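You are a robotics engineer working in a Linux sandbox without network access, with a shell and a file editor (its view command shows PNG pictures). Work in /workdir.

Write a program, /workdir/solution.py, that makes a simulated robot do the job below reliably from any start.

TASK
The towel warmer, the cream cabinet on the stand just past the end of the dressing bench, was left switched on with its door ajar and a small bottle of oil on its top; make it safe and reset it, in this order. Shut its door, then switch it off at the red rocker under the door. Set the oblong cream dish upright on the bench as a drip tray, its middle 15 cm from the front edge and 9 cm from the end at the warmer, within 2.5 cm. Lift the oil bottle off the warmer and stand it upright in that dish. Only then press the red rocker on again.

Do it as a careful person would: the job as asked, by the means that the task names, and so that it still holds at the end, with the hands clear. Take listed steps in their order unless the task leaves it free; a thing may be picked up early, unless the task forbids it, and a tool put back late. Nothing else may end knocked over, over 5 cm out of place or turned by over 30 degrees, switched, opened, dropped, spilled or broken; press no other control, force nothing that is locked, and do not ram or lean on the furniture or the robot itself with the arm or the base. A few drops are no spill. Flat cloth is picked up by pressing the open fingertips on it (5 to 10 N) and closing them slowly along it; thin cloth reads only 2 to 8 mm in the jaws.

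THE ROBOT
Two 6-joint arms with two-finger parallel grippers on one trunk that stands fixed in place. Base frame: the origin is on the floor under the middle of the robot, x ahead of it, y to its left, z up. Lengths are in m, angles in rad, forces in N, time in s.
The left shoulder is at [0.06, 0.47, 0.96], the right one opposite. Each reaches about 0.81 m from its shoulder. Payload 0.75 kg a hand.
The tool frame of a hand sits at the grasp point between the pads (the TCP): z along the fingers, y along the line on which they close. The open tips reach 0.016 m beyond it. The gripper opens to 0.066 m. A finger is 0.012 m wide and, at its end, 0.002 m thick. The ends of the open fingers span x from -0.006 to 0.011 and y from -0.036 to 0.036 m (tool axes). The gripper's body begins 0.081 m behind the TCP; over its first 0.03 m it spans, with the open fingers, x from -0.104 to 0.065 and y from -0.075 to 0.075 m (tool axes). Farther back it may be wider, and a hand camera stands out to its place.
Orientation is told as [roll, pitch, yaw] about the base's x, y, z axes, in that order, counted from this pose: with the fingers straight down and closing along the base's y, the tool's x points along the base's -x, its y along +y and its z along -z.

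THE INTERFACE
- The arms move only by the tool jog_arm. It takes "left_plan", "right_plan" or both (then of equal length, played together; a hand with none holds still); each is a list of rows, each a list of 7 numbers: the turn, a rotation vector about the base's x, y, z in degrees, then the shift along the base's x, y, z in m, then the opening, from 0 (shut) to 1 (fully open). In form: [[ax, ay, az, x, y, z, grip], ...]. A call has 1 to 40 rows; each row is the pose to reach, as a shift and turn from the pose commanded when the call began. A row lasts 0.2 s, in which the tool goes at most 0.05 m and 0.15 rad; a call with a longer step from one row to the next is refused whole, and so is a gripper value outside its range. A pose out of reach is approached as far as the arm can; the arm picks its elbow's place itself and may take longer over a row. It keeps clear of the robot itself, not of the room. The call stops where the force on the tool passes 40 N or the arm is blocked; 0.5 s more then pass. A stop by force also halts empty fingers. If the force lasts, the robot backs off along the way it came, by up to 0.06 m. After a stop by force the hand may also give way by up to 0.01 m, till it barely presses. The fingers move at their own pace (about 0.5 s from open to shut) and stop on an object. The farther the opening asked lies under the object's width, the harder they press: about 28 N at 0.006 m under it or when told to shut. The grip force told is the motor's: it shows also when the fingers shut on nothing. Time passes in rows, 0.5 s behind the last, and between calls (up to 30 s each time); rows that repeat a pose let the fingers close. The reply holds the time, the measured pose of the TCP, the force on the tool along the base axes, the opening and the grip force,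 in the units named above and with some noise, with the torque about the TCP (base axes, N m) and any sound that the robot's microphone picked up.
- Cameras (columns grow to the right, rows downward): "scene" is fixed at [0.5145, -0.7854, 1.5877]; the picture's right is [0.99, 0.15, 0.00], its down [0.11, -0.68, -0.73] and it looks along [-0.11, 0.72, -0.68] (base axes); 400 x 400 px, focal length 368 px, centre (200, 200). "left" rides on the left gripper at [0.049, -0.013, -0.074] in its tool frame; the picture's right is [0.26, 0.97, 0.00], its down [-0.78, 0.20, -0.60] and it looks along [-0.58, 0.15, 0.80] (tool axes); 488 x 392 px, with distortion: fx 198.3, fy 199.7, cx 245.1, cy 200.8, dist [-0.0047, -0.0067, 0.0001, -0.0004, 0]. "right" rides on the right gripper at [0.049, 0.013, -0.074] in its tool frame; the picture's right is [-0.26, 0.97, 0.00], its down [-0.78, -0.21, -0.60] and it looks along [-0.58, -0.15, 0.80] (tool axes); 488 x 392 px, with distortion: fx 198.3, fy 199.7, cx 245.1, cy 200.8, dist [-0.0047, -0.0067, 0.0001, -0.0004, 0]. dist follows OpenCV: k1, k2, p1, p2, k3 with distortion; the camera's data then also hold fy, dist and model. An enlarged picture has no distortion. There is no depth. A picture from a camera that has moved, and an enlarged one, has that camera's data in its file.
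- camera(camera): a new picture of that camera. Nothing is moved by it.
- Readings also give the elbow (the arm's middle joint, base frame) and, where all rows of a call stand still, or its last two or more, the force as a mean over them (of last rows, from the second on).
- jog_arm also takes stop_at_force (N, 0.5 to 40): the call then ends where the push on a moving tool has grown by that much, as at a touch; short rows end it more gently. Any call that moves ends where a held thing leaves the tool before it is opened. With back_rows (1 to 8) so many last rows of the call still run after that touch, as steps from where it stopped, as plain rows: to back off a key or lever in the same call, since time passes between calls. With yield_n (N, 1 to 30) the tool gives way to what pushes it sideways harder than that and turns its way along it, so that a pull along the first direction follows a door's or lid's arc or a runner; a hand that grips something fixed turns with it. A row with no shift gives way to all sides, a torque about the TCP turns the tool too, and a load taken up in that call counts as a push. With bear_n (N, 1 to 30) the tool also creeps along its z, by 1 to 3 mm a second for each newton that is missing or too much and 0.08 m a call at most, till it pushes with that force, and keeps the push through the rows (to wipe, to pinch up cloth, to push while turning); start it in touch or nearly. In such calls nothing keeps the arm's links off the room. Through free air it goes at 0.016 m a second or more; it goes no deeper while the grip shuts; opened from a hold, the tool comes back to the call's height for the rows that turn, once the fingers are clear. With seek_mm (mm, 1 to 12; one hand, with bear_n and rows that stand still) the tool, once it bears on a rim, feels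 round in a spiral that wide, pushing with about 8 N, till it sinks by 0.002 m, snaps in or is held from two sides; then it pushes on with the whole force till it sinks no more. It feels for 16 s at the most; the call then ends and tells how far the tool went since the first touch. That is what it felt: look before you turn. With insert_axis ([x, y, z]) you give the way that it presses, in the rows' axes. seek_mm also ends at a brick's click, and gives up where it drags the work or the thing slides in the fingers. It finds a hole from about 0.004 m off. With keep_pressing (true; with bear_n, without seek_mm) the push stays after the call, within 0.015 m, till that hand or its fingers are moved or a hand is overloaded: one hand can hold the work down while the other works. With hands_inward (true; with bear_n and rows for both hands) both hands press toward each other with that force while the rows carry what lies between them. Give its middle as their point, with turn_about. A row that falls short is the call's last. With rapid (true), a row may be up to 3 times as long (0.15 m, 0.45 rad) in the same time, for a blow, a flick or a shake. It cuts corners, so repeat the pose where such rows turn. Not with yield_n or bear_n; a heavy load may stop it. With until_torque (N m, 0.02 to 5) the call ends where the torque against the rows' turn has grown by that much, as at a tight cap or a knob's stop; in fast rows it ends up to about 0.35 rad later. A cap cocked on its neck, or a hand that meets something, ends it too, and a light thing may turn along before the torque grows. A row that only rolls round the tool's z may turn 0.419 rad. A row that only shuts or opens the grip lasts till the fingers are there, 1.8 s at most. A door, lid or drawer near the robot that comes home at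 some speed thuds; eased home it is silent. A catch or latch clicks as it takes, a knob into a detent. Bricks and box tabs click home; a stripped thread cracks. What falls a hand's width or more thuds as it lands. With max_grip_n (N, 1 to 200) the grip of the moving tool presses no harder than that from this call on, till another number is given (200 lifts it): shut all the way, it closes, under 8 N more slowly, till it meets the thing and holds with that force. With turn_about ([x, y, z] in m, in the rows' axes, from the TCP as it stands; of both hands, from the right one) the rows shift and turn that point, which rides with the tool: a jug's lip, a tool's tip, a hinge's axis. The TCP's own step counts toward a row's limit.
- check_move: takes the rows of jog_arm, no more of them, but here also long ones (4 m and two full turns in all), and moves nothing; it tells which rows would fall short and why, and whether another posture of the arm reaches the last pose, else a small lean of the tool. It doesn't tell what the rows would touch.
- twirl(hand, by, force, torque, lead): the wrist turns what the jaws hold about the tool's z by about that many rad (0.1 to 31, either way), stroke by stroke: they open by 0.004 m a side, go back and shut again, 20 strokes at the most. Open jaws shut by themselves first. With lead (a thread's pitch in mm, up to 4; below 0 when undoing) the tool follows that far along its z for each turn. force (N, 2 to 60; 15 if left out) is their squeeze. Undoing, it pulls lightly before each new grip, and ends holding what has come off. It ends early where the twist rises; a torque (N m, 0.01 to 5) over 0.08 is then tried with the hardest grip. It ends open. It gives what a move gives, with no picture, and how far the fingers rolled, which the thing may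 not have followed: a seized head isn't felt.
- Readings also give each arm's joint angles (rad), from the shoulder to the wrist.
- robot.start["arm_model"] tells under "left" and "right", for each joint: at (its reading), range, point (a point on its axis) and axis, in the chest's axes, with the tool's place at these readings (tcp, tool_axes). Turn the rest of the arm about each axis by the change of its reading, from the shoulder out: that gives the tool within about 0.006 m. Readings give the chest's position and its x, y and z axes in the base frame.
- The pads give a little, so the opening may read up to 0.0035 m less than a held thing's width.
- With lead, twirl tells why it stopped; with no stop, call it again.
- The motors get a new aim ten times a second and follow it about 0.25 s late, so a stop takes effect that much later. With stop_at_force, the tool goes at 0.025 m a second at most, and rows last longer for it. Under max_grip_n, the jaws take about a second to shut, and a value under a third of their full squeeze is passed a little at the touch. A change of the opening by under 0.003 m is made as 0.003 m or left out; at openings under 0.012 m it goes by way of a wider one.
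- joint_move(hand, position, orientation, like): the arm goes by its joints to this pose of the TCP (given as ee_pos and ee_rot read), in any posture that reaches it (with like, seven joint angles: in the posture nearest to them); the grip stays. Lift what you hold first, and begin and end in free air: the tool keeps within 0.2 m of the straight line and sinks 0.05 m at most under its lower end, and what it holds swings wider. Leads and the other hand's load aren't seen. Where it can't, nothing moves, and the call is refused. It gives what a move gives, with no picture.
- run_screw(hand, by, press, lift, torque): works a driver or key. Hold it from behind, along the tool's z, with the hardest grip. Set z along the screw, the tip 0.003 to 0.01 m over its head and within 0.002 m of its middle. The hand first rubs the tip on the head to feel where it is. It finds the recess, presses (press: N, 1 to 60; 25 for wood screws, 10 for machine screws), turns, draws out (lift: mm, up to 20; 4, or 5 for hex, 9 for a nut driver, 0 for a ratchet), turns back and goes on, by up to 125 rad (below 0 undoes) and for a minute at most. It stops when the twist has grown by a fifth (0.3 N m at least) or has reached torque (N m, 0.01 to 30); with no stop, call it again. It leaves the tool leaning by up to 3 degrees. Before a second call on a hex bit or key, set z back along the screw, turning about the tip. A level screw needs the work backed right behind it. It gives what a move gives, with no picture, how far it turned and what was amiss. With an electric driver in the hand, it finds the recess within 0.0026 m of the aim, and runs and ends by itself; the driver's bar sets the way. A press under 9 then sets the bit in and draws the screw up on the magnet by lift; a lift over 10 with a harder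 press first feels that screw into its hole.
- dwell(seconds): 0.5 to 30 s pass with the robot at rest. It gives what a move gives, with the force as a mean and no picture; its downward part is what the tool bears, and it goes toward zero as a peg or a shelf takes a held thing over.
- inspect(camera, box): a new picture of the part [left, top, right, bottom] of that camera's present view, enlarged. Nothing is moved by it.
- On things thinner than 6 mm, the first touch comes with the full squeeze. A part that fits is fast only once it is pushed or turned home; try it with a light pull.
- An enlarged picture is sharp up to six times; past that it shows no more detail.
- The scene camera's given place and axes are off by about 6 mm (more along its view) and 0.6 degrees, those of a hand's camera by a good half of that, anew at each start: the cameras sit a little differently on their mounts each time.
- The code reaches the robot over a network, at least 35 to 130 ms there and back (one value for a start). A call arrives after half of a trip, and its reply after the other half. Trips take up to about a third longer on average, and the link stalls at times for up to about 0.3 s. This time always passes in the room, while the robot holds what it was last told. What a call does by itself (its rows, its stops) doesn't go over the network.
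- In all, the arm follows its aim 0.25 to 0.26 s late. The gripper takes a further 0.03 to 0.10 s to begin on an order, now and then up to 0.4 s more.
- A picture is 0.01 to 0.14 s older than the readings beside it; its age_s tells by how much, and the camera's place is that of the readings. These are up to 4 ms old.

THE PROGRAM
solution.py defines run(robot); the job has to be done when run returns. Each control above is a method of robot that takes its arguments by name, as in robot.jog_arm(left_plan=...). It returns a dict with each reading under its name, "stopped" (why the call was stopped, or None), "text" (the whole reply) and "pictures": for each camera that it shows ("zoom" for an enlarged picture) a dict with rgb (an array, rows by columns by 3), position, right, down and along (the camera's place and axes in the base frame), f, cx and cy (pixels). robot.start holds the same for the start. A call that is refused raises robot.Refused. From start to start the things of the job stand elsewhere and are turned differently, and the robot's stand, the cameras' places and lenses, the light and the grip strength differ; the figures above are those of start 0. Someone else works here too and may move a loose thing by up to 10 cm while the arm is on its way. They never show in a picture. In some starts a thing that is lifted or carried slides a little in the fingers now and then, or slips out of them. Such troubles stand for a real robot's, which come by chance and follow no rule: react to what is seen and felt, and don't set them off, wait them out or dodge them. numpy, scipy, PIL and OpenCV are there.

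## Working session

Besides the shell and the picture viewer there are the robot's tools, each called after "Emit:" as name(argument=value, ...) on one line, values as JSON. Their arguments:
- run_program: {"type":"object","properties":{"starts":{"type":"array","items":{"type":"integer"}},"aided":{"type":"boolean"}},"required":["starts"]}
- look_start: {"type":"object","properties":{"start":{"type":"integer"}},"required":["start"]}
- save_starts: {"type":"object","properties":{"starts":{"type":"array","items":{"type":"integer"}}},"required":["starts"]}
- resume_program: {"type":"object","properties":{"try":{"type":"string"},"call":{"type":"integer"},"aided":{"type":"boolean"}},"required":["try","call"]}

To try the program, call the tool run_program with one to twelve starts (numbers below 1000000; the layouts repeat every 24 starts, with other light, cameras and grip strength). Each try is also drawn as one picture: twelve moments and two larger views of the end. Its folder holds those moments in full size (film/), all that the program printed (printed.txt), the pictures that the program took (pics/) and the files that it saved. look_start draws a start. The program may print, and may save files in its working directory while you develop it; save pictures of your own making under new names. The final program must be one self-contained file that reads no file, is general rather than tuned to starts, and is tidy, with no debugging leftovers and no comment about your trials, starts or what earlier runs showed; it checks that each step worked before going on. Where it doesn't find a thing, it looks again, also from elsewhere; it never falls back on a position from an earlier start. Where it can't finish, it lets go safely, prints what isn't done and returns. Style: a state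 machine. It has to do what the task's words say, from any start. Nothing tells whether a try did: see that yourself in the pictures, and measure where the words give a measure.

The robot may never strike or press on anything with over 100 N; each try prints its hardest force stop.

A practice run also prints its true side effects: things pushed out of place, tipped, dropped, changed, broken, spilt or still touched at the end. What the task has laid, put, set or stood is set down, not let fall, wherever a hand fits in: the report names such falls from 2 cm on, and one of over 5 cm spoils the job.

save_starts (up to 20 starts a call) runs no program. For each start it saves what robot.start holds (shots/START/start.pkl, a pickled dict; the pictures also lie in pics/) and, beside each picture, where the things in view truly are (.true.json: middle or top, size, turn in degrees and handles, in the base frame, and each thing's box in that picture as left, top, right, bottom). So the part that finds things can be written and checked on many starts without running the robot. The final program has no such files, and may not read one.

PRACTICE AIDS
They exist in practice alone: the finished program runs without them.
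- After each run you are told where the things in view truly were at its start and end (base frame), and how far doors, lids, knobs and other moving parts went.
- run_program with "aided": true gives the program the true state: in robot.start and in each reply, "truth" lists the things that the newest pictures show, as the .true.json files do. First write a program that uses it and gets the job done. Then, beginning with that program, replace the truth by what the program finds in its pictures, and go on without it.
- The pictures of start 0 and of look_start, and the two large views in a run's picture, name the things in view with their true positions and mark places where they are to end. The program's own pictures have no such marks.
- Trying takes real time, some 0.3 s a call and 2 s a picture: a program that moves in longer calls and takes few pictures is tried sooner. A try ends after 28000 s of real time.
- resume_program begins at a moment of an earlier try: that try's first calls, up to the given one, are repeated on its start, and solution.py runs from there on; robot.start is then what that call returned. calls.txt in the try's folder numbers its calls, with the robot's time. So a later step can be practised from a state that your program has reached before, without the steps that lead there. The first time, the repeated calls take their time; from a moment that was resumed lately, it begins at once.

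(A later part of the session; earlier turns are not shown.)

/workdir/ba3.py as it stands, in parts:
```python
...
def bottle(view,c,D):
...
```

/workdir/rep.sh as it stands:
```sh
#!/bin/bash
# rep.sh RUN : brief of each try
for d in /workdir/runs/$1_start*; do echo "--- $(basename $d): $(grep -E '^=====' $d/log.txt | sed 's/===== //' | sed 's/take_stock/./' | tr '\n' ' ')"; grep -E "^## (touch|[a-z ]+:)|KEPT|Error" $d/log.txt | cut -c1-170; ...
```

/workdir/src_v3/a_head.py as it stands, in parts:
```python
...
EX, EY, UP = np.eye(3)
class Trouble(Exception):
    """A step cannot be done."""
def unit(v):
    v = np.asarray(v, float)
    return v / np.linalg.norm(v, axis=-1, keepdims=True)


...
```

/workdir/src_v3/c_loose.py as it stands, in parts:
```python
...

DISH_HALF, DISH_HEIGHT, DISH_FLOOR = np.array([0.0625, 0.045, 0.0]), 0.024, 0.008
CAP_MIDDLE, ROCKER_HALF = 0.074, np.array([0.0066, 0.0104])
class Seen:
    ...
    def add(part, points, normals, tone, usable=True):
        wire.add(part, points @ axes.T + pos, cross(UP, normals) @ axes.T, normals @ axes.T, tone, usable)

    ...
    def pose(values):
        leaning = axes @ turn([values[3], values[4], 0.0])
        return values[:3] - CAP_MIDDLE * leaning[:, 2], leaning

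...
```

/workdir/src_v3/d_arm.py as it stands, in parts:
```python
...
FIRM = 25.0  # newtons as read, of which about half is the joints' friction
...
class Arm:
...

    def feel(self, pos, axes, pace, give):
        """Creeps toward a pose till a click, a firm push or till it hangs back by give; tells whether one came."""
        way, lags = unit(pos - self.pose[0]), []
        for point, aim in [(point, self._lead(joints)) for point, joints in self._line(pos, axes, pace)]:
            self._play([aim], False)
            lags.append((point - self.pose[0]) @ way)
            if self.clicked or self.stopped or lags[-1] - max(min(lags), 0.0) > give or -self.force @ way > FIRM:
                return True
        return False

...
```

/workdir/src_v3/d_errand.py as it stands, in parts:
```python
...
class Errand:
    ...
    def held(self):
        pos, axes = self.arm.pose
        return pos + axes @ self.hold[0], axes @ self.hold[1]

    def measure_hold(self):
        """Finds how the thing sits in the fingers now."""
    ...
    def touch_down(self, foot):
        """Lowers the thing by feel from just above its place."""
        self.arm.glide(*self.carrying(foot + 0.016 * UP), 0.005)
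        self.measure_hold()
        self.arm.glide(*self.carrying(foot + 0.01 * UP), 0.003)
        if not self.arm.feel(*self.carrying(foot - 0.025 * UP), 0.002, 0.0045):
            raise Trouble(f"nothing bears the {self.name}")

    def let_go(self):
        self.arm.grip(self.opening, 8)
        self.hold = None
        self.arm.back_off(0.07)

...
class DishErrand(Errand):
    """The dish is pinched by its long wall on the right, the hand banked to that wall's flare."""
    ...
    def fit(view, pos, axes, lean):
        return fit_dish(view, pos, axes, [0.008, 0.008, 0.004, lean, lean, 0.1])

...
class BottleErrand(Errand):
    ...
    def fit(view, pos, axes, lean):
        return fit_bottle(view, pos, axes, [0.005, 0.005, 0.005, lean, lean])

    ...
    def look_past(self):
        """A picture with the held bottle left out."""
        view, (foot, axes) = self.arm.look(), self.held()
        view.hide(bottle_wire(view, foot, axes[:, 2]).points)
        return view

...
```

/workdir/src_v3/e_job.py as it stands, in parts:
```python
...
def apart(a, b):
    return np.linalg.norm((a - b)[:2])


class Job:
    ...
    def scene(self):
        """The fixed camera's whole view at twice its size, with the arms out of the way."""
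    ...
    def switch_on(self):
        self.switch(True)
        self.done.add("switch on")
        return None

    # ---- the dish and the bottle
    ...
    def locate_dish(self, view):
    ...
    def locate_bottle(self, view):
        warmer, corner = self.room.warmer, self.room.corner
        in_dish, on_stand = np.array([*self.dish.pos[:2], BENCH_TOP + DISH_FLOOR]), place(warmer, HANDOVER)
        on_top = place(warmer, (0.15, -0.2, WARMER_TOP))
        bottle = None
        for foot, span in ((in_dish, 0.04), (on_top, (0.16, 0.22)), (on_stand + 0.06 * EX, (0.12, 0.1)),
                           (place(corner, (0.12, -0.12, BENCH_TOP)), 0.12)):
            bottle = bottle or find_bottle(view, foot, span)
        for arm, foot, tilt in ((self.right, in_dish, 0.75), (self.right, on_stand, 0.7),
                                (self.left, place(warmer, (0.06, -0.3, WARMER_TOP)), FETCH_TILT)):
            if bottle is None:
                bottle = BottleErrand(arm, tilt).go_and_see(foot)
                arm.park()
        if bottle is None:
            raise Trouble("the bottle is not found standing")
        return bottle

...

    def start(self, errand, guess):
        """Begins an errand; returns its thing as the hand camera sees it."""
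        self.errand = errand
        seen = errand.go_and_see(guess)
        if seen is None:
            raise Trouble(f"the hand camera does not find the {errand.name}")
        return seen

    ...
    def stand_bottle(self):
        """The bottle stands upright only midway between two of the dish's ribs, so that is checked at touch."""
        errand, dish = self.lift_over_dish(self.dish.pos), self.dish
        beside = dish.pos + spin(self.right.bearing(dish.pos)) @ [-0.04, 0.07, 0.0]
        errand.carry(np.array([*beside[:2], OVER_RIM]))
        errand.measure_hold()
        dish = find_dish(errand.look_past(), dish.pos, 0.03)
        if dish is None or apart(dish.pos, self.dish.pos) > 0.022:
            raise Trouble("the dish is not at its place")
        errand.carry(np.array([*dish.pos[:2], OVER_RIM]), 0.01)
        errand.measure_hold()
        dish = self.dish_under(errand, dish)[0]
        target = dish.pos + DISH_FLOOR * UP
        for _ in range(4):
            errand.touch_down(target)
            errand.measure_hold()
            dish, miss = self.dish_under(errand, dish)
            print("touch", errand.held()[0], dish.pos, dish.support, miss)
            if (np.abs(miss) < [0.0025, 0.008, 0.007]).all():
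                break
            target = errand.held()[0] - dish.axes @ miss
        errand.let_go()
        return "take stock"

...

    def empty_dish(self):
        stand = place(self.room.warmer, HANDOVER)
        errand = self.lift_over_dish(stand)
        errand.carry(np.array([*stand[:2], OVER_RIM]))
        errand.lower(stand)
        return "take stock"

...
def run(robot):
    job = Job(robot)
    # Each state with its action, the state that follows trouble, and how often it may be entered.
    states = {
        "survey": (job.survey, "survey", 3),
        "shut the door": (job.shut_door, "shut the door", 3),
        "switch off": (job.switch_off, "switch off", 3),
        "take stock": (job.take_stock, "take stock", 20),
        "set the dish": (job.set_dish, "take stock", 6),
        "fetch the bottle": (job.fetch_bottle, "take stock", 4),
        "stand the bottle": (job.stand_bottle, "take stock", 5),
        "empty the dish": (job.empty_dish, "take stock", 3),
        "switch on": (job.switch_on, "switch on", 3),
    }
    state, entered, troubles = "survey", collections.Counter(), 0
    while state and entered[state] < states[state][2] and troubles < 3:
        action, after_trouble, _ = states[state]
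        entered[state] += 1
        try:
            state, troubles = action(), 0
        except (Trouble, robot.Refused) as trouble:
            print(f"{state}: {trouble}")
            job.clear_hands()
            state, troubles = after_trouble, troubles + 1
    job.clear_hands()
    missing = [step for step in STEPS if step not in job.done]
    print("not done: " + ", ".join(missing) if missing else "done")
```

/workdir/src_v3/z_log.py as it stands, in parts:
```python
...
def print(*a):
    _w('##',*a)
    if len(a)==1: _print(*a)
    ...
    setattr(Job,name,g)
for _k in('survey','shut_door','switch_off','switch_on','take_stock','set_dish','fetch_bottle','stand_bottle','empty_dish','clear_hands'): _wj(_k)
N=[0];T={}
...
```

```bash
cd /workdir && grep -v "truth lid" runs/018_start24/log.txt | awk '/===== set_dish/{f=1} /===== fetch/{f=0} f' | cut -c1-170 | grep -v _play | head -50
```

```text
===== set_dish
[75] t=74.6 r grip p=[ 0.1686 -0.6866  1.1622]  w=0.066 F=[-0.7, 2.0, -0.6] 
[77] t=79.7 r glide p=[ 0.5229 -0.4327  0.9729] err=[-2.   1.3 -1.2] rot=0.7 w=0.066 F=[-0.3, -1.9, 5.3] 
[78] t=80.5 r glide p=[ 0.5251 -0.434   0.9732] err=[ 0.2 -0.1 -0.9] rot=0.2 w=0.066 F=[-3.1, 0.8, 4.7] 
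[79] look right off=[ 0.7 -0.1 -0.1  4.  -0.4 -4.9]
[79] sight dish (array([ 0.5957, -0.4094,  0.8494]), -0.002, 0.81, 0.1)
[80] t=82.8 r grip p=[ 0.5269 -0.4354  0.9736]  w=0.0299 F=[4.0, 0.6, 6.5] 
      truth p dish [0.54, -0.437, 0.862] 0
[81] t=84.6 r glide p=[ 0.5732 -0.468   0.9167] err=[-3.1 -0.8 -2.1] rot=0.7 w=0.0299 F=[-17.2, 3.8, -2.3] 
[82] follow dish None
[83] t=86.5 r glide p=[ 0.5581 -0.479   0.9507] err=[-0.3 -0.4 -1.7] rot=0.2 w=0.0299 F=[18.7, -1.9, -2.3] 
[84] t=87.9 r grip p=[ 0.5562 -0.4799  0.9491]  w=0.066 F=[11.7, -1.7, -5.1] 
[85] t=89.5 r glide p=[ 0.5319 -0.4171  0.976 ] err=[ 1.5 -0.3 -0.6] rot=0.3 w=0.066 F=[18.9, 1.2, 0.3] 
[86] look right off=[ 0.7 -0.1 -0.1  3.6 -0.2 -4.9]
[86] sight dish (array([ 0.5407, -0.4181,  0.8484]), 0.002, 0.91, 0.0)
[87] t=91.8 r grip p=[ 0.5308 -0.4169  0.9745]  w=0.0299 F=[17.0, 1.2, 1.3] 
[88] t=93.8 r glide p=[ 0.5221 -0.4769  0.9183] err=[ 0.6 -0.9  0.6] rot=0.2 w=0.0299 F=[-15.6, 3.1, -1.6] 
[89] follow dish (array([ 0.5421, -0.4178,  0.8483]), 0.001, 0.84, 0.1)
[90] t=95.3 r glide p=[ 0.5336 -0.4669  0.8945] err=[ 1.   1.6 -0.1] rot=0.2 w=0.0299 F=[-14.1, 1.2, 2.0] 
[91] follow dish (array([ 0.5418, -0.4177,  0.8484]), 0.002, 0.71, 0.2)
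[92] t=96.8 r glide p=[ 0.5407 -0.4617  0.8733] err=[-0.6  0.2 -0.2] rot=0.3 w=0.0299 F=[-15.1, 1.4, 2.7] 
[93] follow dish (array([ 0.5418, -0.4175,  0.8492]), 0.002, 0.68, 0.3)
      truth p dish [0.541, -0.438, 0.862] 0
[94] t=99.5 r grip p=[ 0.5429 -0.4609  0.8739]  w=0.0033 F=[-9.6, 1.2, 3.3] 
      truth p dish [0.537, -0.439, 0.876] 2
[95] t=100.9 r glide p=[ 0.5387 -0.4622  0.8896] err=[-1.8 -0.6 -3.7] rot=0.8 w=0.0033 F=[-1.4, 1.1, -12.2] 
      truth p dish [0.54, -0.438, 0.881] 1
[96] t=101.7 r glide p=[ 0.5413 -0.461   0.8938] err=[0.9 0.6 0.4] rot=0.7 w=0.0033 F=[-0.5, 0.6, -10.3] 
      truth p dish [0.541, -0.438, 0.881] 1
[97] hold dish d=[ 1.1 -2.   1.2] turn=[0.9 0.1 0.2] up=[0.007 0.007 1.   ] foot=[ 0.5424 -0.4182  0.8678]  0.4
      truth p dish [0.602, -0.208, 0.88] 1
[98] t=107.4 r glide p=[ 0.5974 -0.2307  0.8914] err=[-1.6 -2.4 -3.7] rot=0.7 w=0.0033 F=[-21.0, -9.1, -2.0] 
      truth p dish [0.606, -0.207, 0.886] 1
[99] t=108.3 r glide p=[ 0.6005 -0.2283  0.8963] err=[ 1.5 -0.1  1.2] rot=0.3 w=0.0033 F=[9.3, 3.2, -8.3] 
      truth p dish [0.607, -0.206, 0.887] 1
[100] hold dish d=[-0.9  0.7 -0.7] turn=[-0.2 -0.   0.2] up=[-0.003 -0.004  1.   ] foot=[ 0.6018 -0.185   0.8718]  0.46
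      truth p dish [0.603, -0.206, 0.879] 1
[101] t=109.5 r glide p=[ 0.5986 -0.2285  0.8897] err=[ 0.  -0.  -0.4] rot=0.5 w=0.0033 F=[5.0, 1.0, 5.7] 
[102] hold dish d=[ 1.2 -0.3  0.2] turn=[ 0.6  0.3 -0.1] up=[0.001 0.011 1.   ] foot=[ 0.5982 -0.1853  0.8644]  0.43
      truth p dish [0.605, -0.205, 0.874] 1
[103] t=110.8 r glide p=[ 0.5999 -0.2277  0.8844] err=[0.4 1.  0.1] rot=0.2 w=0.0033 F=[3.7, 2.3, 5.6] 
      truth p dish [0.605, -0.206, 0.872] 1
      truth p dish [0.605, -0.206, 0.87] 1
      truth p dish [0.605, -0.207, 0.868] 1
      truth p dish [0.605, -0.207, 0.867] 1
      truth p dish [0.605, -0.207, 0.865] 1
      truth p dish [0.605, -0.207, 0.863] 1
      truth p dish [0.605, -0.207, 0.862] 0
      truth p dish [0.606, -0.206, 0.862] 1
      truth p dish [0.606, -0.206, 0.862] 0
```

```bash
cd /workdir && python - <<'E'
def sub(p,a,b):
    s=open(p).read();assert a in s,(p,a);open(p,'w').write(s.replace(a,b))
sub('src/d_arm.py','''    def feel(self, pos, axes, pace, give):
        """Creeps toward a pose till a click, a firm push or till it hangs back by give; tells whether one came."""
        way, lags = unit(pos - self.pose[0]), []
''','''    def feel(self, pos, axes, pace, give, within=np.inf):
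        """Creeps toward a pose till a click, a firm push or till it hangs back by give; tells whether one came.

        Sticking joints hang back too, so it takes more while the pose is farther off than within.
        """
        way = unit(pos - self.pose[0])
''')
sub('src/d_arm.py','''            lags.append((point - self.pose[0]) @ way)
            if self.clicked or self.stopped or lags[-1] - max(min(lags), 0.0) > give or -self.force @ way > FIRM:
''','''            behind, left = (point - self.pose[0]) @ way, (pos - self.pose[0]) @ way
            if self.clicked or self.stopped or behind > give + max(left - within, 0.0) or -self.force @ way > FIRM:
''')
sub('src/d_errand.py','0.002, 0.0045):','0.002, give=0.0045, within=0.029):')
s=open('src/e_job.py').read()
a=s.index('        dish = self.dish_under(errand, dish)[0]');b=s.index('    def empty_dish')
s=s[:a]+'''        dish, aside = self.dish_under(errand, dish), np.zeros(3)
        for _ in range(4):
            errand.touch_down(dish.pos + RIB_TOP * UP + aside)
            errand.measure_hold()
            dish = self.dish_under(errand, dish)
            miss = errand.held()[0] - dish.pos - RIB_TOP * UP
            print("touch", errand.held()[0], dish.pos, dish.support, miss)
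            if (np.abs(miss @ dish.axes) < [0.003, 0.008, 0.005]).all():
                break
            aside -= miss * [0.7, 0.7, 0.0]
        errand.let_go()
        return "take stock"

    @staticmethod
    def dish_under(errand, dish):
        """The dish as it shows now past the held bottle."""
        again = DishErrand.fit(errand.look_past(), dish.pos, dish.axes, 0.01)
        if again.support < 0.35 or apart(again.pos, dish.pos) > 0.008:
            raise Trouble("the dish has moved")
        return again

'''+s[b:]
s=s.replace('BENCH_TOP + DISH_FLOOR]','BENCH_TOP + RIB_TOP]')
s=s.replace('''        self.done.add("switch on")
        return None
''','''        self.done.add("switch on")
        return "look over"
''')
s=s.replace('''    def start(self, errand, guess):''','''    def look_over(self):
        """Ends the job, unless something was moved meanwhile; then the warmer goes off again first."""
        view, before = self.scene(), (self.dish, self.bottle)
        now = (self.locate_dish(view), self.locate_bottle(view))
        if all(apart(new.pos, old.pos) < 0.015 for new, old in zip(now, before)):
            return None
        self.done -= {"set the dish", "stand the bottle", "switch on"}
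        return "switch off"

    def start(self, errand, guess):''')
s=s.replace('''        "switch on": (job.switch_on, "switch on", 3),
''','''        "switch on": (job.switch_on, "switch on", 4),
        "look over": (job.look_over, "look over", 3),
''').replace('(job.switch_off, "switch off", 3)','(job.switch_off, "switch off", 4)')
open('src/e_job.py','w').write(s)
sub('src/c_loose.py','DISH_HALF, DISH_HEIGHT, DISH_FLOOR = np.array([0.0625, 0.045, 0.0]), 0.024, 0.008','DISH_HALF, DISH_HEIGHT, DISH_FLOOR, RIB_TOP = np.array([0.0625, 0.045, 0.0]), 0.024, 0.008, 0.0095')
sub('src/z_log.py',"'empty_dish',","'empty_dish','look_over',")
E
./mkd.sh; python -c "import solution"; rm -f log.txt; grep -n DISH_FLOOR src/e_job.py
```

```text
(no output)
```

Emit:
run_program(starts=[25,26,28,29,31,32,33,34,36,38,39,40], aided=true)

```text
start 25: the program ran to its end; ended at 270 s after 237 calls; force stops 0; side effects: none; picture: runs/019_start25/film.png
truly, at the start (base frame, m): towel warmer door middle [0.388, 0.293, 0.999], turned to 25.0 degrees (shut 0.0, open 110.0); soap dish middle [0.468, -0.259, 0.862], turned 180.0 degrees; dressing bench top top [0.74, -0.86, 0.85], turned -180.0 degrees; oil dropper bottle middle [0.53, 0.19, 1.18], turned 180.0 degrees; lid middle [0.53, 0.19, 1.214], turned -180.0 degrees; rubber duck middle [0.629, -0.51, 0.888], turned -140.0 degrees
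truly, at the end (base frame, m): towel warmer door middle [0.477, 0.279, 0.999], turned to 0.0 degrees (shut 0.0, open 110.0); towel warmer switch middle [0.478, 0.13, 0.834], turned to 7.0 degrees (shut -7.0, open 7.0); soap dish middle [0.503, -0.184, 0.862], turned -179.0 degrees; oil dropper bottle middle [0.505, -0.183, 0.899], turned 138.0 degrees
truly, parts that move: towel warmer door turns from 0 (shut) to 110 (open) degrees: 25 at the start, 0 to 25 on the way, 0 at the end; towel warmer switch turns from -7 (shut) to 7 (open) degrees: 7 at the start, -7 to 7 on the way, 7 at the end; bench top left drawer slides from 0 (shut) to 430 (open) mm: 0 at the start, 0 to 0 on the way, 0 at the end
done

start 26: the program ran to its end; ended at 253 s after 233 calls; force stops 0; side effects: none; picture: runs/019_start26/film.png
truly, at the start (base frame, m): towel warmer door middle [0.488, 0.293, 0.999], turned to 25.0 degrees (shut 0.0, open 110.0); soap dish middle [0.537, -0.203, 0.862], turned 180.0 degrees; dressing bench top top [0.84, -0.86, 0.85], turned -180.0 degrees; oil dropper bottle middle [0.63, 0.19, 1.18], turned 180.0 degrees; lid middle [0.63, 0.19, 1.214], turned -180.0 degrees
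truly, at the end (base frame, m): towel warmer door middle [0.577, 0.279, 0.999], turned to 0.0 degrees (shut 0.0, open 110.0); towel warmer switch middle [0.578, 0.13, 0.834], turned to 7.0 degrees (shut -7.0, open 7.0); soap dish middle [0.603, -0.182, 0.862], turned -179.0 degrees; oil dropper bottle middle [0.604, -0.18, 0.899], turned 143.0 degrees
truly, parts that move: towel warmer door turns from 0 (shut) to 110 (open) degrees: 25 at the start, 0 to 25 on the way, 0 at the end; towel warmer switch turns from -7 (shut) to 7 (open) degrees: 7 at the start, -7 to 7 on the way, 7 at the end; bench top left drawer slides from 0 (shut) to 430 (open) mm: 0 at the start, 0 to 0 on the way, 0 at the end
done

start 28: the program ran to its end; ended at 247 s after 230 calls; force stops 0; side effects: none; picture: runs/019_start28/film.png
truly, at the start (base frame, m): towel warmer door middle [0.438, 0.443, 0.999], turned to 25.0 degrees (shut 0.0, open 110.0); soap dish middle [0.482, -0.242, 0.862], turned 180.0 degrees; dressing bench top top [0.79, -0.71, 0.85], turned -180.0 degrees; oil dropper bottle middle [0.58, 0.34, 1.18], turned 180.0 degrees; lid middle [0.58, 0.34, 1.214], turned -180.0 degrees
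truly, at the end (base frame, m): towel warmer door middle [0.527, 0.429, 0.999], turned to 0.0 degrees (shut 0.0, open 110.0); towel warmer switch middle [0.528, 0.28, 0.834], turned to 7.0 degrees (shut -7.0, open 7.0); soap dish middle [0.555, -0.033, 0.862], turned -180.0 degrees; oil dropper bottle middle [0.557, -0.035, 0.899], turned 136.0 degrees
truly, parts that move: towel warmer door turns from 0 (shut) to 110 (open) degrees: 25 at the start, 0 to 25 on the way, 0 at the end; towel warmer switch turns from -7 (shut) to 7 (open) degrees: 7 at the start, -7 to 7 on the way, 7 at the end; bench top left drawer slides from 0 (shut) to 430 (open) mm: 0 at the start, 0 to 0 on the way, 0 at the end
done

start 29: the program ran to its end; ended at 272 s after 249 calls; force stops 0; side effects: none; picture: runs/019_start29/film.png
truly, at the start (base frame, m): towel warmer door middle [0.438, 0.443, 0.999], turned to 25.0 degrees (shut 0.0, open 110.0); soap dish middle [0.602, -0.167, 0.862], turned 180.0 degrees; dressing bench top top [0.79, -0.71, 0.85], turned -180.0 degrees; oil dropper bottle middle [0.58, 0.34, 1.18], turned 180.0 degrees; lid middle [0.58, 0.34, 1.214], turned -180.0 degrees
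truly, at the end (base frame, m): towel warmer door middle [0.527, 0.429, 0.999], turned to 0.0 degrees (shut 0.0, open 110.0); towel warmer switch middle [0.528, 0.28, 0.834], turned to 7.0 degrees (shut -7.0, open 7.0); soap dish middle [0.555, -0.034, 0.862], turned 180.0 degrees; oil dropper bottle middle [0.556, -0.033, 0.899], turned 138.0 degrees
truly, parts that move: towel warmer door turns from 0 (shut) to 110 (open) degrees: 25 at the start, 0 to 25 on the way, 0 at the end; towel warmer switch turns from -7 (shut) to 7 (open) degrees: 7 at the start, -7 to 7 on the way, 7 at the end; bench top left drawer slides from 0 (shut) to 430 (open) mm: 0 at the start, 0 to 0 on the way, 0 at the end
done

start 31: the program ran to its end; ended at 305 s after 270 calls; force stops 0; side effects: none; picture: runs/019_start31/film.png
truly, at the start (base frame, m): towel warmer door middle [0.438, 0.443, 0.999], turned to 25.0 degrees (shut 0.0, open 110.0); soap dish middle [0.622, -0.184, 0.862], turned 180.0 degrees; dressing bench top top [0.79, -0.71, 0.85], turned -180.0 degrees; oil dropper bottle middle [0.58, 0.34, 1.18], turned 180.0 degrees; lid middle [0.58, 0.34, 1.214], turned -180.0 degrees
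truly, at the end (base frame, m): towel warmer door middle [0.527, 0.429, 0.999], turned to 0.0 degrees (shut 0.0, open 110.0); towel warmer switch middle [0.528, 0.28, 0.834], turned to 6.9 degrees (shut -7.0, open 7.0); soap dish middle [0.554, -0.033, 0.862], turned -179.0 degrees; oil dropper bottle middle [0.555, -0.033, 0.899], turned 137.0 degrees
truly, parts that move: towel warmer door turns from 0 (shut) to 110 (open) degrees: 25 at the start, 0 to 25 on the way, 0 at the end; towel warmer switch turns from -7 (shut) to 7 (open) degrees: 7 at the start, -7 to 7 on the way, 6.9 at the end; bench top left drawer slides from 0 (shut) to 430 (open) mm: 0 at the start, 0 to 0 on the way, 0 at the end
set the dish: the right arm was stopped in row 6 (right hand): the held thing left the tool; the commanded pose is now the measured one
putting the dish back: the dish is not in the fingers
done

start 32: the program ran to its end; ended at 411 s after 309 calls; force stops 0; side effects: bath oil tipped; picture: runs/019_start32/film.png
truly, at the start (base frame, m): towel warmer door middle [0.488, 0.393, 0.999], turned to 25.0 degrees (shut 0.0, open 110.0); soap dish middle [0.559, -0.288, 0.862], turned 180.0 degrees; dressing bench top top [0.84, -0.76, 0.85], turned -180.0 degrees; oil dropper bottle middle [0.63, 0.29, 1.18], turned 180.0 degrees; lid middle [0.63, 0.29, 1.214], turned -180.0 degrees
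truly, at the end (base frame, m): towel warmer door middle [0.577, 0.379, 0.999], turned to 0.0 degrees (shut 0.0, open 110.0); soap dish middle [0.6, -0.083, 0.862], turned -180.0 degrees; oil dropper bottle middle [0.636, -0.08, 0.88], turned 98.0 degrees
truly, parts that move: towel warmer door turns from 0 (shut) to 110 (open) degrees: 25 at the start, 0 to 25 on the way, 0 at the end; towel warmer switch turns from -7 (shut) to 7 (open) degrees: 7 at the start, -7 to 7 on the way, -7 at the end; bench top left drawer slides from 0 (shut) to 430 (open) mm: 0 at the start, 0 to 0 on the way, 0 at the end
stand the bottle: the bottle is not where it was
take stock: the bottle is not found standing
take stock: the bottle is not found standing
not done: set the dish, stand the bottle, switch on

start 33: the program ran to its end; ended at 270 s after 236 calls; force stops 0; side effects: none; picture: runs/019_start33/film.png
truly, at the start (base frame, m): towel warmer door middle [0.538, 0.293, 0.999], turned to 25.0 degrees (shut 0.0, open 110.0); soap dish middle [0.545, -0.335, 0.862], turned -180.0 degrees; dressing bench top top [0.89, -0.86, 0.85], turned -180.0 degrees; oil dropper bottle middle [0.68, 0.19, 1.18], turned 180.0 degrees
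truly, at the end (base frame, m): towel warmer door middle [0.627, 0.279, 0.999], turned to 0.0 degrees (shut 0.0, open 110.0); towel warmer switch middle [0.628, 0.13, 0.834], turned to 7.0 degrees (shut -7.0, open 7.0); soap dish middle [0.656, -0.184, 0.862], turned -180.0 degrees; dressing bench top top [0.89, -0.86, 0.85], turned -180.0 degrees; oil dropper bottle middle [0.658, -0.184, 0.899], turned 144.0 degrees
truly, parts that move: towel warmer door turns from 0 (shut) to 110 (open) degrees: 25 at the start, 0 to 25 on the way, 0 at the end; towel warmer switch turns from -7 (shut) to 7 (open) degrees: 7 at the start, -7 to 7 on the way, 7 at the end; bench top left drawer slides from 0 (shut) to 430 (open) mm: 0 at the start, 0 to 0 on the way, 0 at the end
done

start 34: the program ran to its end; ended at 267 s after 239 calls; force stops 0; side effects: none; picture: runs/019_start34/film.png
truly, at the start (base frame, m): towel warmer door middle [0.388, 0.293, 0.999], turned to 25.0 degrees (shut 0.0, open 110.0); soap dish middle [0.412, -0.208, 0.862], turned 180.0 degrees; oil dropper bottle middle [0.53, 0.19, 1.18], turned 180.0 degrees; lid middle [0.53, 0.19, 1.214], turned -180.0 degrees; rubber duck middle [0.633, -0.51, 0.888], turned -140.0 degrees
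truly, at the end (base frame, m): towel warmer door middle [0.477, 0.279, 0.999], turned to 0.0 degrees (shut 0.0, open 110.0); towel warmer switch middle [0.478, 0.13, 0.834], turned to 7.0 degrees (shut -7.0, open 7.0); soap dish middle [0.503, -0.18, 0.862], turned -180.0 degrees; oil dropper bottle middle [0.501, -0.179, 0.898], turned 142.0 degrees
truly, parts that move: towel warmer door turns from 0 (shut) to 110 (open) degrees: 25 at the start, 0 to 25 on the way, 0 at the end; towel warmer switch turns from -7 (shut) to 7 (open) degrees: 7 at the start, -7 to 7 on the way, 7 at the end; bench top left drawer slides from 0 (shut) to 430 (open) mm: 0 at the start, 0 to 0 on the way, 0 at the end
done

start 36: the program ran to its end; ended at 266 s after 248 calls; force stops 0; side effects: none; picture: runs/019_start36/film.png
truly, at the start (base frame, m): towel warmer door middle [0.538, 0.343, 0.999], turned to 25.0 degrees (shut 0.0, open 110.0); soap dish middle [0.618, -0.234, 0.862], turned 180.0 degrees; dressing bench top top [0.89, -0.81, 0.85], turned -180.0 degrees; oil dropper bottle middle [0.68, 0.24, 1.18], turned 180.0 degrees; lid middle [0.68, 0.24, 1.214], turned -180.0 degrees
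truly, at the end (base frame, m): towel warmer door middle [0.627, 0.329, 0.999], turned to 0.0 degrees (shut 0.0, open 110.0); towel warmer switch middle [0.628, 0.18, 0.834], turned to 7.0 degrees (shut -7.0, open 7.0); soap dish middle [0.654, -0.132, 0.862], turned -180.0 degrees; oil dropper bottle middle [0.654, -0.134, 0.899], turned 142.0 degrees
truly, parts that move: towel warmer door turns from 0 (shut) to 110 (open) degrees: 25 at the start, 0 to 25 on the way, 0 at the end; towel warmer switch turns from -7 (shut) to 7 (open) degrees: 7 at the start, -7 to 7 on the way, 7 at the end; bench top left drawer slides from 0 (shut) to 430 (open) mm: 0 at the start, 0 to 0 on the way, 0 at the end
done

start 38: the program ran to its end; ended at 268 s after 241 calls; force stops 0; side effects: none; picture: runs/019_start38/film.png
truly, at the start (base frame, m): towel warmer door middle [0.438, 0.443, 0.999], turned to 25.0 degrees (shut 0.0, open 110.0); soap dish middle [0.604, -0.256, 0.862], turned 180.0 degrees; dressing bench top top [0.79, -0.71, 0.85], turned -180.0 degrees; oil dropper bottle middle [0.58, 0.34, 1.18], turned 180.0 degrees; lid middle [0.58, 0.34, 1.214], turned -180.0 degrees
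truly, at the end (base frame, m): towel warmer door middle [0.527, 0.429, 0.999], turned to 0.0 degrees (shut 0.0, open 110.0); towel warmer switch middle [0.528, 0.28, 0.834], turned to 7.0 degrees (shut -7.0, open 7.0); soap dish middle [0.555, -0.035, 0.862], turned -179.0 degrees; oil dropper bottle middle [0.553, -0.031, 0.899], turned 138.0 degrees
truly, parts that move: towel warmer door turns from 0 (shut) to 110 (open) degrees: 25 at the start, 0 to 25 on the way, 0 at the end; towel warmer switch turns from -7 (shut) to 7 (open) degrees: 7 at the start, -7 to 7 on the way, 7 at the end; bench top left drawer slides from 0 (shut) to 430 (open) mm: 0 at the start, 0 to 0 on the way, 0 at the end
done

start 39: the program ran to its end; ended at 261 s after 230 calls; force stops 0; side effects: none; picture: runs/019_start39/film.png
truly, at the start (base frame, m): towel warmer door middle [0.488, 0.393, 0.999], turned to 25.0 degrees (shut 0.0, open 110.0); soap dish middle [0.662, -0.259, 0.862], turned 180.0 degrees; dressing bench top top [0.84, -0.76, 0.85], turned -180.0 degrees; oil dropper bottle middle [0.63, 0.29, 1.18], turned 180.0 degrees; lid middle [0.63, 0.29, 1.214], turned -180.0 degrees
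truly, at the end (base frame, m): towel warmer door middle [0.577, 0.379, 0.999], turned to 0.0 degrees (shut 0.0, open 110.0); towel warmer switch middle [0.578, 0.23, 0.834], turned to 7.0 degrees (shut -7.0, open 7.0); soap dish middle [0.602, -0.085, 0.862], turned -180.0 degrees; oil dropper bottle middle [0.604, -0.084, 0.899], turned 143.0 degrees
truly, parts that move: towel warmer door turns from 0 (shut) to 110 (open) degrees: 25 at the start, 0 to 25 on the way, 0 at the end; towel warmer switch turns from -7 (shut) to 7 (open) degrees: 7 at the start, -7 to 7 on the way, 7 at the end; bench top left drawer slides from 0 (shut) to 430 (open) mm: 0 at the start, 0 to 0 on the way, 0 at the end
done

start 40: the program ran to its end; ended at 297 s after 273 calls; force stops 0; side effects: none; picture: runs/019_start40/film.png
truly, at the start (base frame, m): towel warmer door middle [0.488, 0.393, 0.999], turned to 25.0 degrees (shut 0.0, open 110.0); soap dish middle [0.564, -0.273, 0.862], turned 180.0 degrees; dressing bench top top [0.84, -0.76, 0.85], turned -180.0 degrees; oil dropper bottle middle [0.63, 0.29, 1.18], turned 180.0 degrees; lid middle [0.63, 0.29, 1.214], turned -180.0 degrees
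truly, at the end (base frame, m): towel warmer door middle [0.577, 0.379, 0.999], turned to 0.0 degrees (shut 0.0, open 110.0); towel warmer switch middle [0.578, 0.23, 0.834], turned to 7.0 degrees (shut -7.0, open 7.0); soap dish middle [0.597, -0.081, 0.862], turned 178.0 degrees; oil dropper bottle middle [0.598, -0.082, 0.899], turned 138.0 degrees
truly, parts that move: towel warmer door turns from 0 (shut) to 110 (open) degrees: 25 at the start, 0 to 25 on the way, 0 at the end; towel warmer switch turns from -7 (shut) to 7 (open) degrees: 7 at the start, -7 to 7 on the way, 7 at the end; bench top left drawer slides from 0 (shut) to 430 (open) mm: 0 at the start, 0 to 0 on the way, 0 at the end
done
```

```bash
cd /workdir && ./rep.sh 019 | grep -v touch; grep -h "## touch" runs/019_*/log.txt | sed 's/.*\[//' | tr '\n' ' '; echo; grep -v "truth lid" runs/019_start32/log.txt | awk '/===== stand/{f=1} f' | cut -c1-170 | head -90
```

```text
--- 019_start25: survey shut_door switch_off . set_dish . fetch_bottle . stand_bottle . switch_on look_over clear_hands 
      truth bottle [0.505, -0.183, 0.899] 1
--- 019_start26: survey shut_door switch_off . set_dish . fetch_bottle . stand_bottle . switch_on look_over clear_hands 
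      truth bottle [0.604, -0.18, 0.899] 0
--- 019_start28: survey shut_door switch_off . set_dish . fetch_bottle . stand_bottle . switch_on look_over clear_hands 
      truth bottle [0.557, -0.035, 0.899] 0
--- 019_start29: survey shut_door switch_off . set_dish . fetch_bottle . stand_bottle . switch_on look_over clear_hands 
      truth bottle [0.556, -0.033, 0.899] 0
--- 019_start31: survey shut_door switch_off . set_dish clear_hands . set_dish . fetch_bottle . stand_bottle . switch_on look_over clear_hands 
## set the dish: the right arm was stopped in row 6 (right hand): the held thing left the tool; the commanded pose is now the measured one
## putting the dish back: the dish is not in the fingers
      truth bottle [0.555, -0.033, 0.899] 1
--- 019_start32: survey shut_door switch_off . set_dish . fetch_bottle . stand_bottle . stand_bottle clear_hands . clear_hands . clear_hands clear_hands 
## stand the bottle: the bottle is not where it was
## take stock: the bottle is not found standing
## take stock: the bottle is not found standing
## not done: set the dish, stand the bottle, switch on
      truth bottle [0.636, -0.08, 0.88] 80
--- 019_start33: survey shut_door switch_off . set_dish . fetch_bottle . stand_bottle . switch_on look_over clear_hands 
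      truth bottle [0.658, -0.184, 0.899] 1
--- 019_start34: survey shut_door switch_off . set_dish . fetch_bottle . stand_bottle . switch_on look_over clear_hands 
      truth bottle [0.501, -0.179, 0.898] 15
--- 019_start36: survey shut_door switch_off . set_dish . fetch_bottle . stand_bottle . switch_on look_over clear_hands 
      truth bottle [0.654, -0.134, 0.899] 0
--- 019_start38: survey shut_door switch_off . set_dish . fetch_bottle . stand_bottle . switch_on look_over clear_hands 
      truth bottle [0.553, -0.031, 0.899] 1
--- 019_start39: survey shut_door switch_off . set_dish . fetch_bottle . stand_bottle . switch_on look_over clear_hands 
      truth bottle [0.604, -0.084, 0.899] 1
--- 019_start40: survey shut_door switch_off . set_dish . fetch_bottle . stand_bottle . stand_bottle . switch_on look_over clear_hands 
      truth bottle [0.598, -0.082, 0.899] 1
0.0015 0.0016 0.0005] -0.0001  0.0027  0.0008]  0.0016 -0.0005  0.0002] 0.0009 0.0018 0.0003] 0.0019 0.001  0.0002] 0.0014 0.0017 0.0003] 0.0012 0.0005 0.0006] 0.0026 0.0007 0.0005] 0.0042 0.0037 0.0048] -0.0004 -0.0018  0.0004] -0.0021  0.0043  0.0002] 0.0028 0.001  0.0002] 0.0027 0.0015 0.0002]  0.0012 -0.0005  0.0009] 
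===== stand_bottle
[148] t=173.9 r grip p=[ 0.1668 -0.6832  1.162 ]  w=0.0657 F=[-0.3, 2.4, -1.5] 
[150] t=181.2 r glide p=[0.4658 0.0189 0.951 ] err=[-0.   0.   8.1] rot=0.3 w=0.0657 F=[-12.3, -15.5, -0.5] 
[151] t=182.1 r glide p=[0.4678 0.0214 0.9496] err=[1.9 2.5 6.7] rot=1.1 w=0.0657 F=[2.6, 3.1, 5.3] 
[152] look right off=[-0.6 -0.3 -0.3  1.3 -1.1  5.5]
[152] sight bottle (array([0.5124, 0.063 , 0.801 ]), -0.0, 0.91, 0.6)
[153] t=184.2 r grip p=[0.467  0.0215 0.9475]  w=0.0657 F=[-0.7, 1.1, 4.5] 
[154] t=185.4 r glide p=[0.4912 0.0366 0.9154] err=[-1.5 -3.2 -1.8] rot=0.4 w=0.0657 F=[-15.3, -17.1, -1.6] 
[155] follow bottle (array([0.512 , 0.0628, 0.8018]), -0.0, 0.8, 0.6)
[156] t=186.9 r glide p=[0.5027 0.0525 0.8956] err=[ 0.1  0.7 -2. ] rot=0.3 w=0.0657 F=[-17.1, -20.3, -0.7] 
[157] follow bottle (array([0.5114, 0.0623, 0.8027]), -0.0, 0.96, 0.6)
[158] t=188.5 r glide p=[0.5104 0.063  0.8795] err=[-1.3  0.4 -0. ] rot=0.3 w=0.0657 F=[-19.1, -21.6, -0.9] 
[159] follow bottle (array([0.5116, 0.062 , 0.8033]), -0.0, 0.96, 0.5)
      truth bottle [0.502, 0.064, 0.84] 1
[160] t=191.4 r grip p=[0.5123 0.0631 0.8774]  w=0.022 F=[0.4, 1.8, 3.1] 
      truth bottle [0.5, 0.063, 0.855] 1
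[161] t=193.0 r glide p=[0.5101 0.0627 0.893 ] err=[ 0.2  0.2 -6.5] rot=0.6 w=0.022 F=[-1.2, -0.7, -8.1] 
      truth bottle [0.5, 0.064, 0.865] 1
[162] t=194.0 r glide p=[0.5103 0.0633 0.9033] err=[0.4 0.8 3.8] rot=0.3 w=0.022 F=[10.6, 13.5, -6.1] 
      truth bottle [0.5, 0.065, 0.866] 1
[163] hold bottle d=[-0.7  0.8 -1.8] turn=[ 0.5 -0.6 -0.4] up=[-0.018 -0.004  1.   ] foot=[0.5111 0.0632 0.829 ]  0.68
      truth bottle [0.5, 0.064, 0.917] 1
[164] t=196.0 r glide p=[0.5113 0.0638 0.9567] err=[-0.8  1.3 -7.6] rot=0.6 w=0.022 F=[-19.5, -23.5, -3.8] 
      truth bottle [0.501, 0.061, 0.93] 0
[165] t=196.9 r glide p=[0.5107 0.0599 0.9692] err=[-1.4 -2.6  4.8] rot=0.5 w=0.022 F=[22.3, 27.8, 4.0] 
      truth bottle [0.518, -0.05, 0.918] 1
[166] t=199.1 r glide p=[ 0.5279 -0.0504  0.9569] err=[-0.6 -0.1 -7.4] rot=0.4 w=0.022 F=[16.4, 17.4, 0.5] 
      truth bottle [0.517, -0.051, 0.926] 1
[167] t=200.0 r glide p=[ 0.5265 -0.0517  0.963 ] err=[-2.  -1.4 -1.4] rot=0.9 w=0.022 F=[-1.3, 0.4, -9.0] 
[168] hold bottle d=[-0.5 -0.7 -0.1] turn=[-0.2 -0.1  0.1] up=[0.012 0.007 1.   ] foot=[ 0.5259 -0.0532  0.8891]  0.52
      truth bottle [0.517, -0.051, 0.927] 1
      truth bottle [0.603, -0.083, 0.93] 1
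[170] t=203.5 r glide p=[ 0.6115 -0.0846  0.9691] err=[ 0.8 -0.1  5.2] rot=0.9 w=0.022 F=[-22.7, -14.6, -4.2] 
      truth bottle [0.601, -0.084, 0.926] 1
[171] t=204.5 r glide p=[ 0.6109 -0.0853  0.9646] err=[ 0.3 -0.8  0.6] rot=0.6 w=0.022 F=[-20.9, -14.1, -3.6] 
[172] hold bottle d=[0.8 0.8 0.5] turn=[-0.   0.1 -0. ] up=[0.009 0.005 1.   ] foot=[ 0.6098 -0.0862  0.8898]  0.73
      truth bottle [0.601, -0.084, 0.911] 1
[174] t=206.4 r glide p=[ 0.6103 -0.086   0.9497] err=[-0.2 -1.3 -2.7] rot=0.3 w=0.022 F=[6.9, 4.5, 5.0] 
[175] hold bottle d=[0.3 0.5 0.4] turn=[-0.2 -0.2  0.1] up=[ 0.003 -0.001  1.   ] foot=[ 0.6093 -0.0864  0.8745]  0.59
      truth bottle [0.601, -0.084, 0.907] 1
[176] t=207.8 r glide p=[ 0.6103 -0.0853  0.9449] err=[-0.4 -0.5 -1.9] rot=0.5 w=0.022 F=[-19.6, -13.0, -0.7] 
      truth bottle [0.602, -0.083, 0.908] 1
[177] t=208.6 r _play p=[ 0.6116 -0.0843  0.9472] lag=[1.2 0.9 4.2] w=0.022 F=[2.4, 1.0, -5.0] 
      truth bottle [0.601, -0.083, 0.904] 1
[178] t=209.5 r _play p=[ 0.6102 -0.0842  0.9422] lag=[-0.2  1.   1.2] w=0.022 F=[6.6, 4.3, 4.4] 
      truth bottle [0.601, -0.082, 0.903] 0
[179] t=210.3 r _play p=[ 0.6104 -0.084   0.9416] lag=[-0.   1.1  2.5] w=0.022 F=[5.8, 3.4, 5.5] 
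      truth bottle [0.601, -0.083, 0.9] 0
[180] t=211.2 r _play p=[ 0.6099 -0.0844  0.9386] lag=[-0.6  0.8  1.5] w=0.022 F=[6.3, 5.2, 5.1] 
      truth bottle [0.601, -0.082, 0.9] 0
[181] t=212.0 r _play p=[ 0.6103 -0.0841  0.9385] lag=[-0.1  1.1  3.3] w=0.022 F=[6.0, 4.4, 5.1] 
[182] t=212.8 r _play p=[ 0.6104 -0.084   0.9373] lag=[-0.1  1.1  4.1] w=0.022 F=[-4.0, -4.1, 3.5] 
      truth bottle [0.601, -0.082, 0.899] 0
[183] t=213.7 r _play p=[ 0.6111 -0.0835  0.9385] lag=[0.6 1.6 7.2] w=0.022 F=[10.1, 7.5, 8.2] 
[183] t=213.7 r feel p=[ 0.6111 -0.0835  0.9385] err=[ 0.4  1.3 26.6] rot=0.7 w=0.022 F=[10.1, 7.5, 8.2] 
[184] hold bottle d=[0.8 0.1 0.3] turn=[ 0.1  0.3 -0. ] up=[-0.004 -0.004  1.   ] foot=[ 0.6106 -0.0834  0.8625]  0.74
## touch [ 0.6106 -0.0834  0.8625] [ 0.6092 -0.0851  0.8528] 0.8088235294117647 [0.0014 0.0017 0.0003]
[186] t=217.2 r grip p=[ 0.6091 -0.0833  0.9336]  w=0.066 F=[-3.8, -3.2, 2.2] 
[187] t=219.4 r glide p=[ 0.5761 -0.1039  0.9947] err=[1.9 3.9 5.5] rot=1.4 w=0.066 F=[17.4, 14.0, 0.7] 
===== take_stock
[188] t=223.1 r glide p=[ 0.2572 -0.3292  1.1629] err=[1.5 1.9 2.8] rot=1.8 w=0.066 F=[1.7, 3.5, -1.5] 
## stock [ 0.601  -0.0844  0.8486] [ 0.0004  0.0001 -0.0014] 0.8602941176470589 [ 0.6215 -0.0513  0.7997] 0.7111111111111111 0.007676126561928319
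===== stand_bottle
[195] t=230.8 r grip p=[ 0.1684 -0.6829  1.1602]  w=0.066 F=[-0.6, 4.1, -2.4] 
[197] t=238.0 r glide p=[ 0.5653 -0.0873  0.9459] err=[-5.5  1.8  6. ] rot=0.6 w=0.066 F=[-14.3, -10.3, -0.5] 
[198] t=238.8 r glide p=[ 0.5715 -0.0887  0.9414] err=[0.8 0.4 1.5] rot=0.2 w=0.066 F=[-13.7, -10.7, 1.1] 
[199] look right off=[-0.6 -0.3 -0.3  1.3 -1.1  5.6]
[200] t=240.8 r glide p=[ 0.5451 -0.1117  0.9744] err=[5.8 0.9 3.5] rot=0.7 w=0.066 F=[14.9, 13.0, -0.5] 
[201] look right off=[-0.6 -0.3 -0.3  1.3 -1.1  5.6]
[202] t=242.9 r glide p=[ 0.5633 -0.1507  0.9726] err=[-2.6  5.7  1.7] rot=0.7 w=0.066 F=[16.4, 11.5, -0.1] 
[203] look right off=[-0.6 -0.3 -0.3  1.4 -1.1  5.6]
[204] t=245.4 r glide p=[ 0.5052 -0.0759  0.9705] err=[ 0.2 -1.4 -0.4] rot=1.2 w=0.066 F=[-7.8, -6.7, 0.6] 
[205] look right off=[-0.6 -0.3 -0.3  1.4 -1.1  5.6]
[205] sight bottle (array([ 0.7746, -0.0457,  0.7989]), -0.0, 0.68, 10.2)
[206] t=247.4 r grip p=[ 0.5044 -0.075   0.9705]  w=0.066 F=[-5.5, -5.7, 2.6] 
      truth bottle [0.636, -0.08, 0.88] 80
[207] t=250.5 r glide p=[ 0.6668 -0.0723  0.9197] err=[-79.2  -9.6   6.8] rot=2.9 w=0.066 F=[-9.5, -5.1, 0.9] 
[208] follow bottle None
[209] t=252.5 r glide p=[ 0.6317 -0.0738  0.9727] err=[-13.4  13.   22.8] rot=1.8 w=0.066 F=[15.6, 11.1, -2.7] 
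[210] t=253.7 r grip p=[ 0.6311 -0.0741  0.9733]  w=0.066 F=[-0.7, -0.1, -8.1] 
[211] t=255.3 r glide p=[ 0.6732 -0.0874  0.9468] err=[-47.   -9.3   7.6] rot=2.0 w=0.066 F=[10.7, 8.8, 1.7] 
[212] look right off=[-0.6 -0.3 -0.3  1.4 -1.2  5.6]
[213] t=257.4 r glide p=[ 0.6639 -0.0959  1.0255] err=[-22.5   2.2  55.4] rot=3.1 w=0.066 F=[-5.0, -2.5, -2.0] 
[214] look right off=[-0.6 -0.3 -0.3  1.4 -1.1  5.6]
[215] t=259.8 r glide p=[ 0.6896 -0.1373  0.9703] err=[-20.1   8.    0.3] rot=1.9 w=0.066 F=[15.5, 8.5, 2.7] 
[216] look right off=[-0.6 -0.3 -0.3  1.4 -1.2  5.6]
[217] t=262.5 r glide p=[ 0.6243 -0.0365  0.975 ] err=[-31.9  18.6   4.9] rot=3.1 w=0.066 F=[-2.1, -2.6, -1.6] 
[218] look right off=[-0.6 -0.3 -0.3  1.4 -1.2  5.6]
[218] sight bottle None
## stand the bottle: the bottle is not where it was
```

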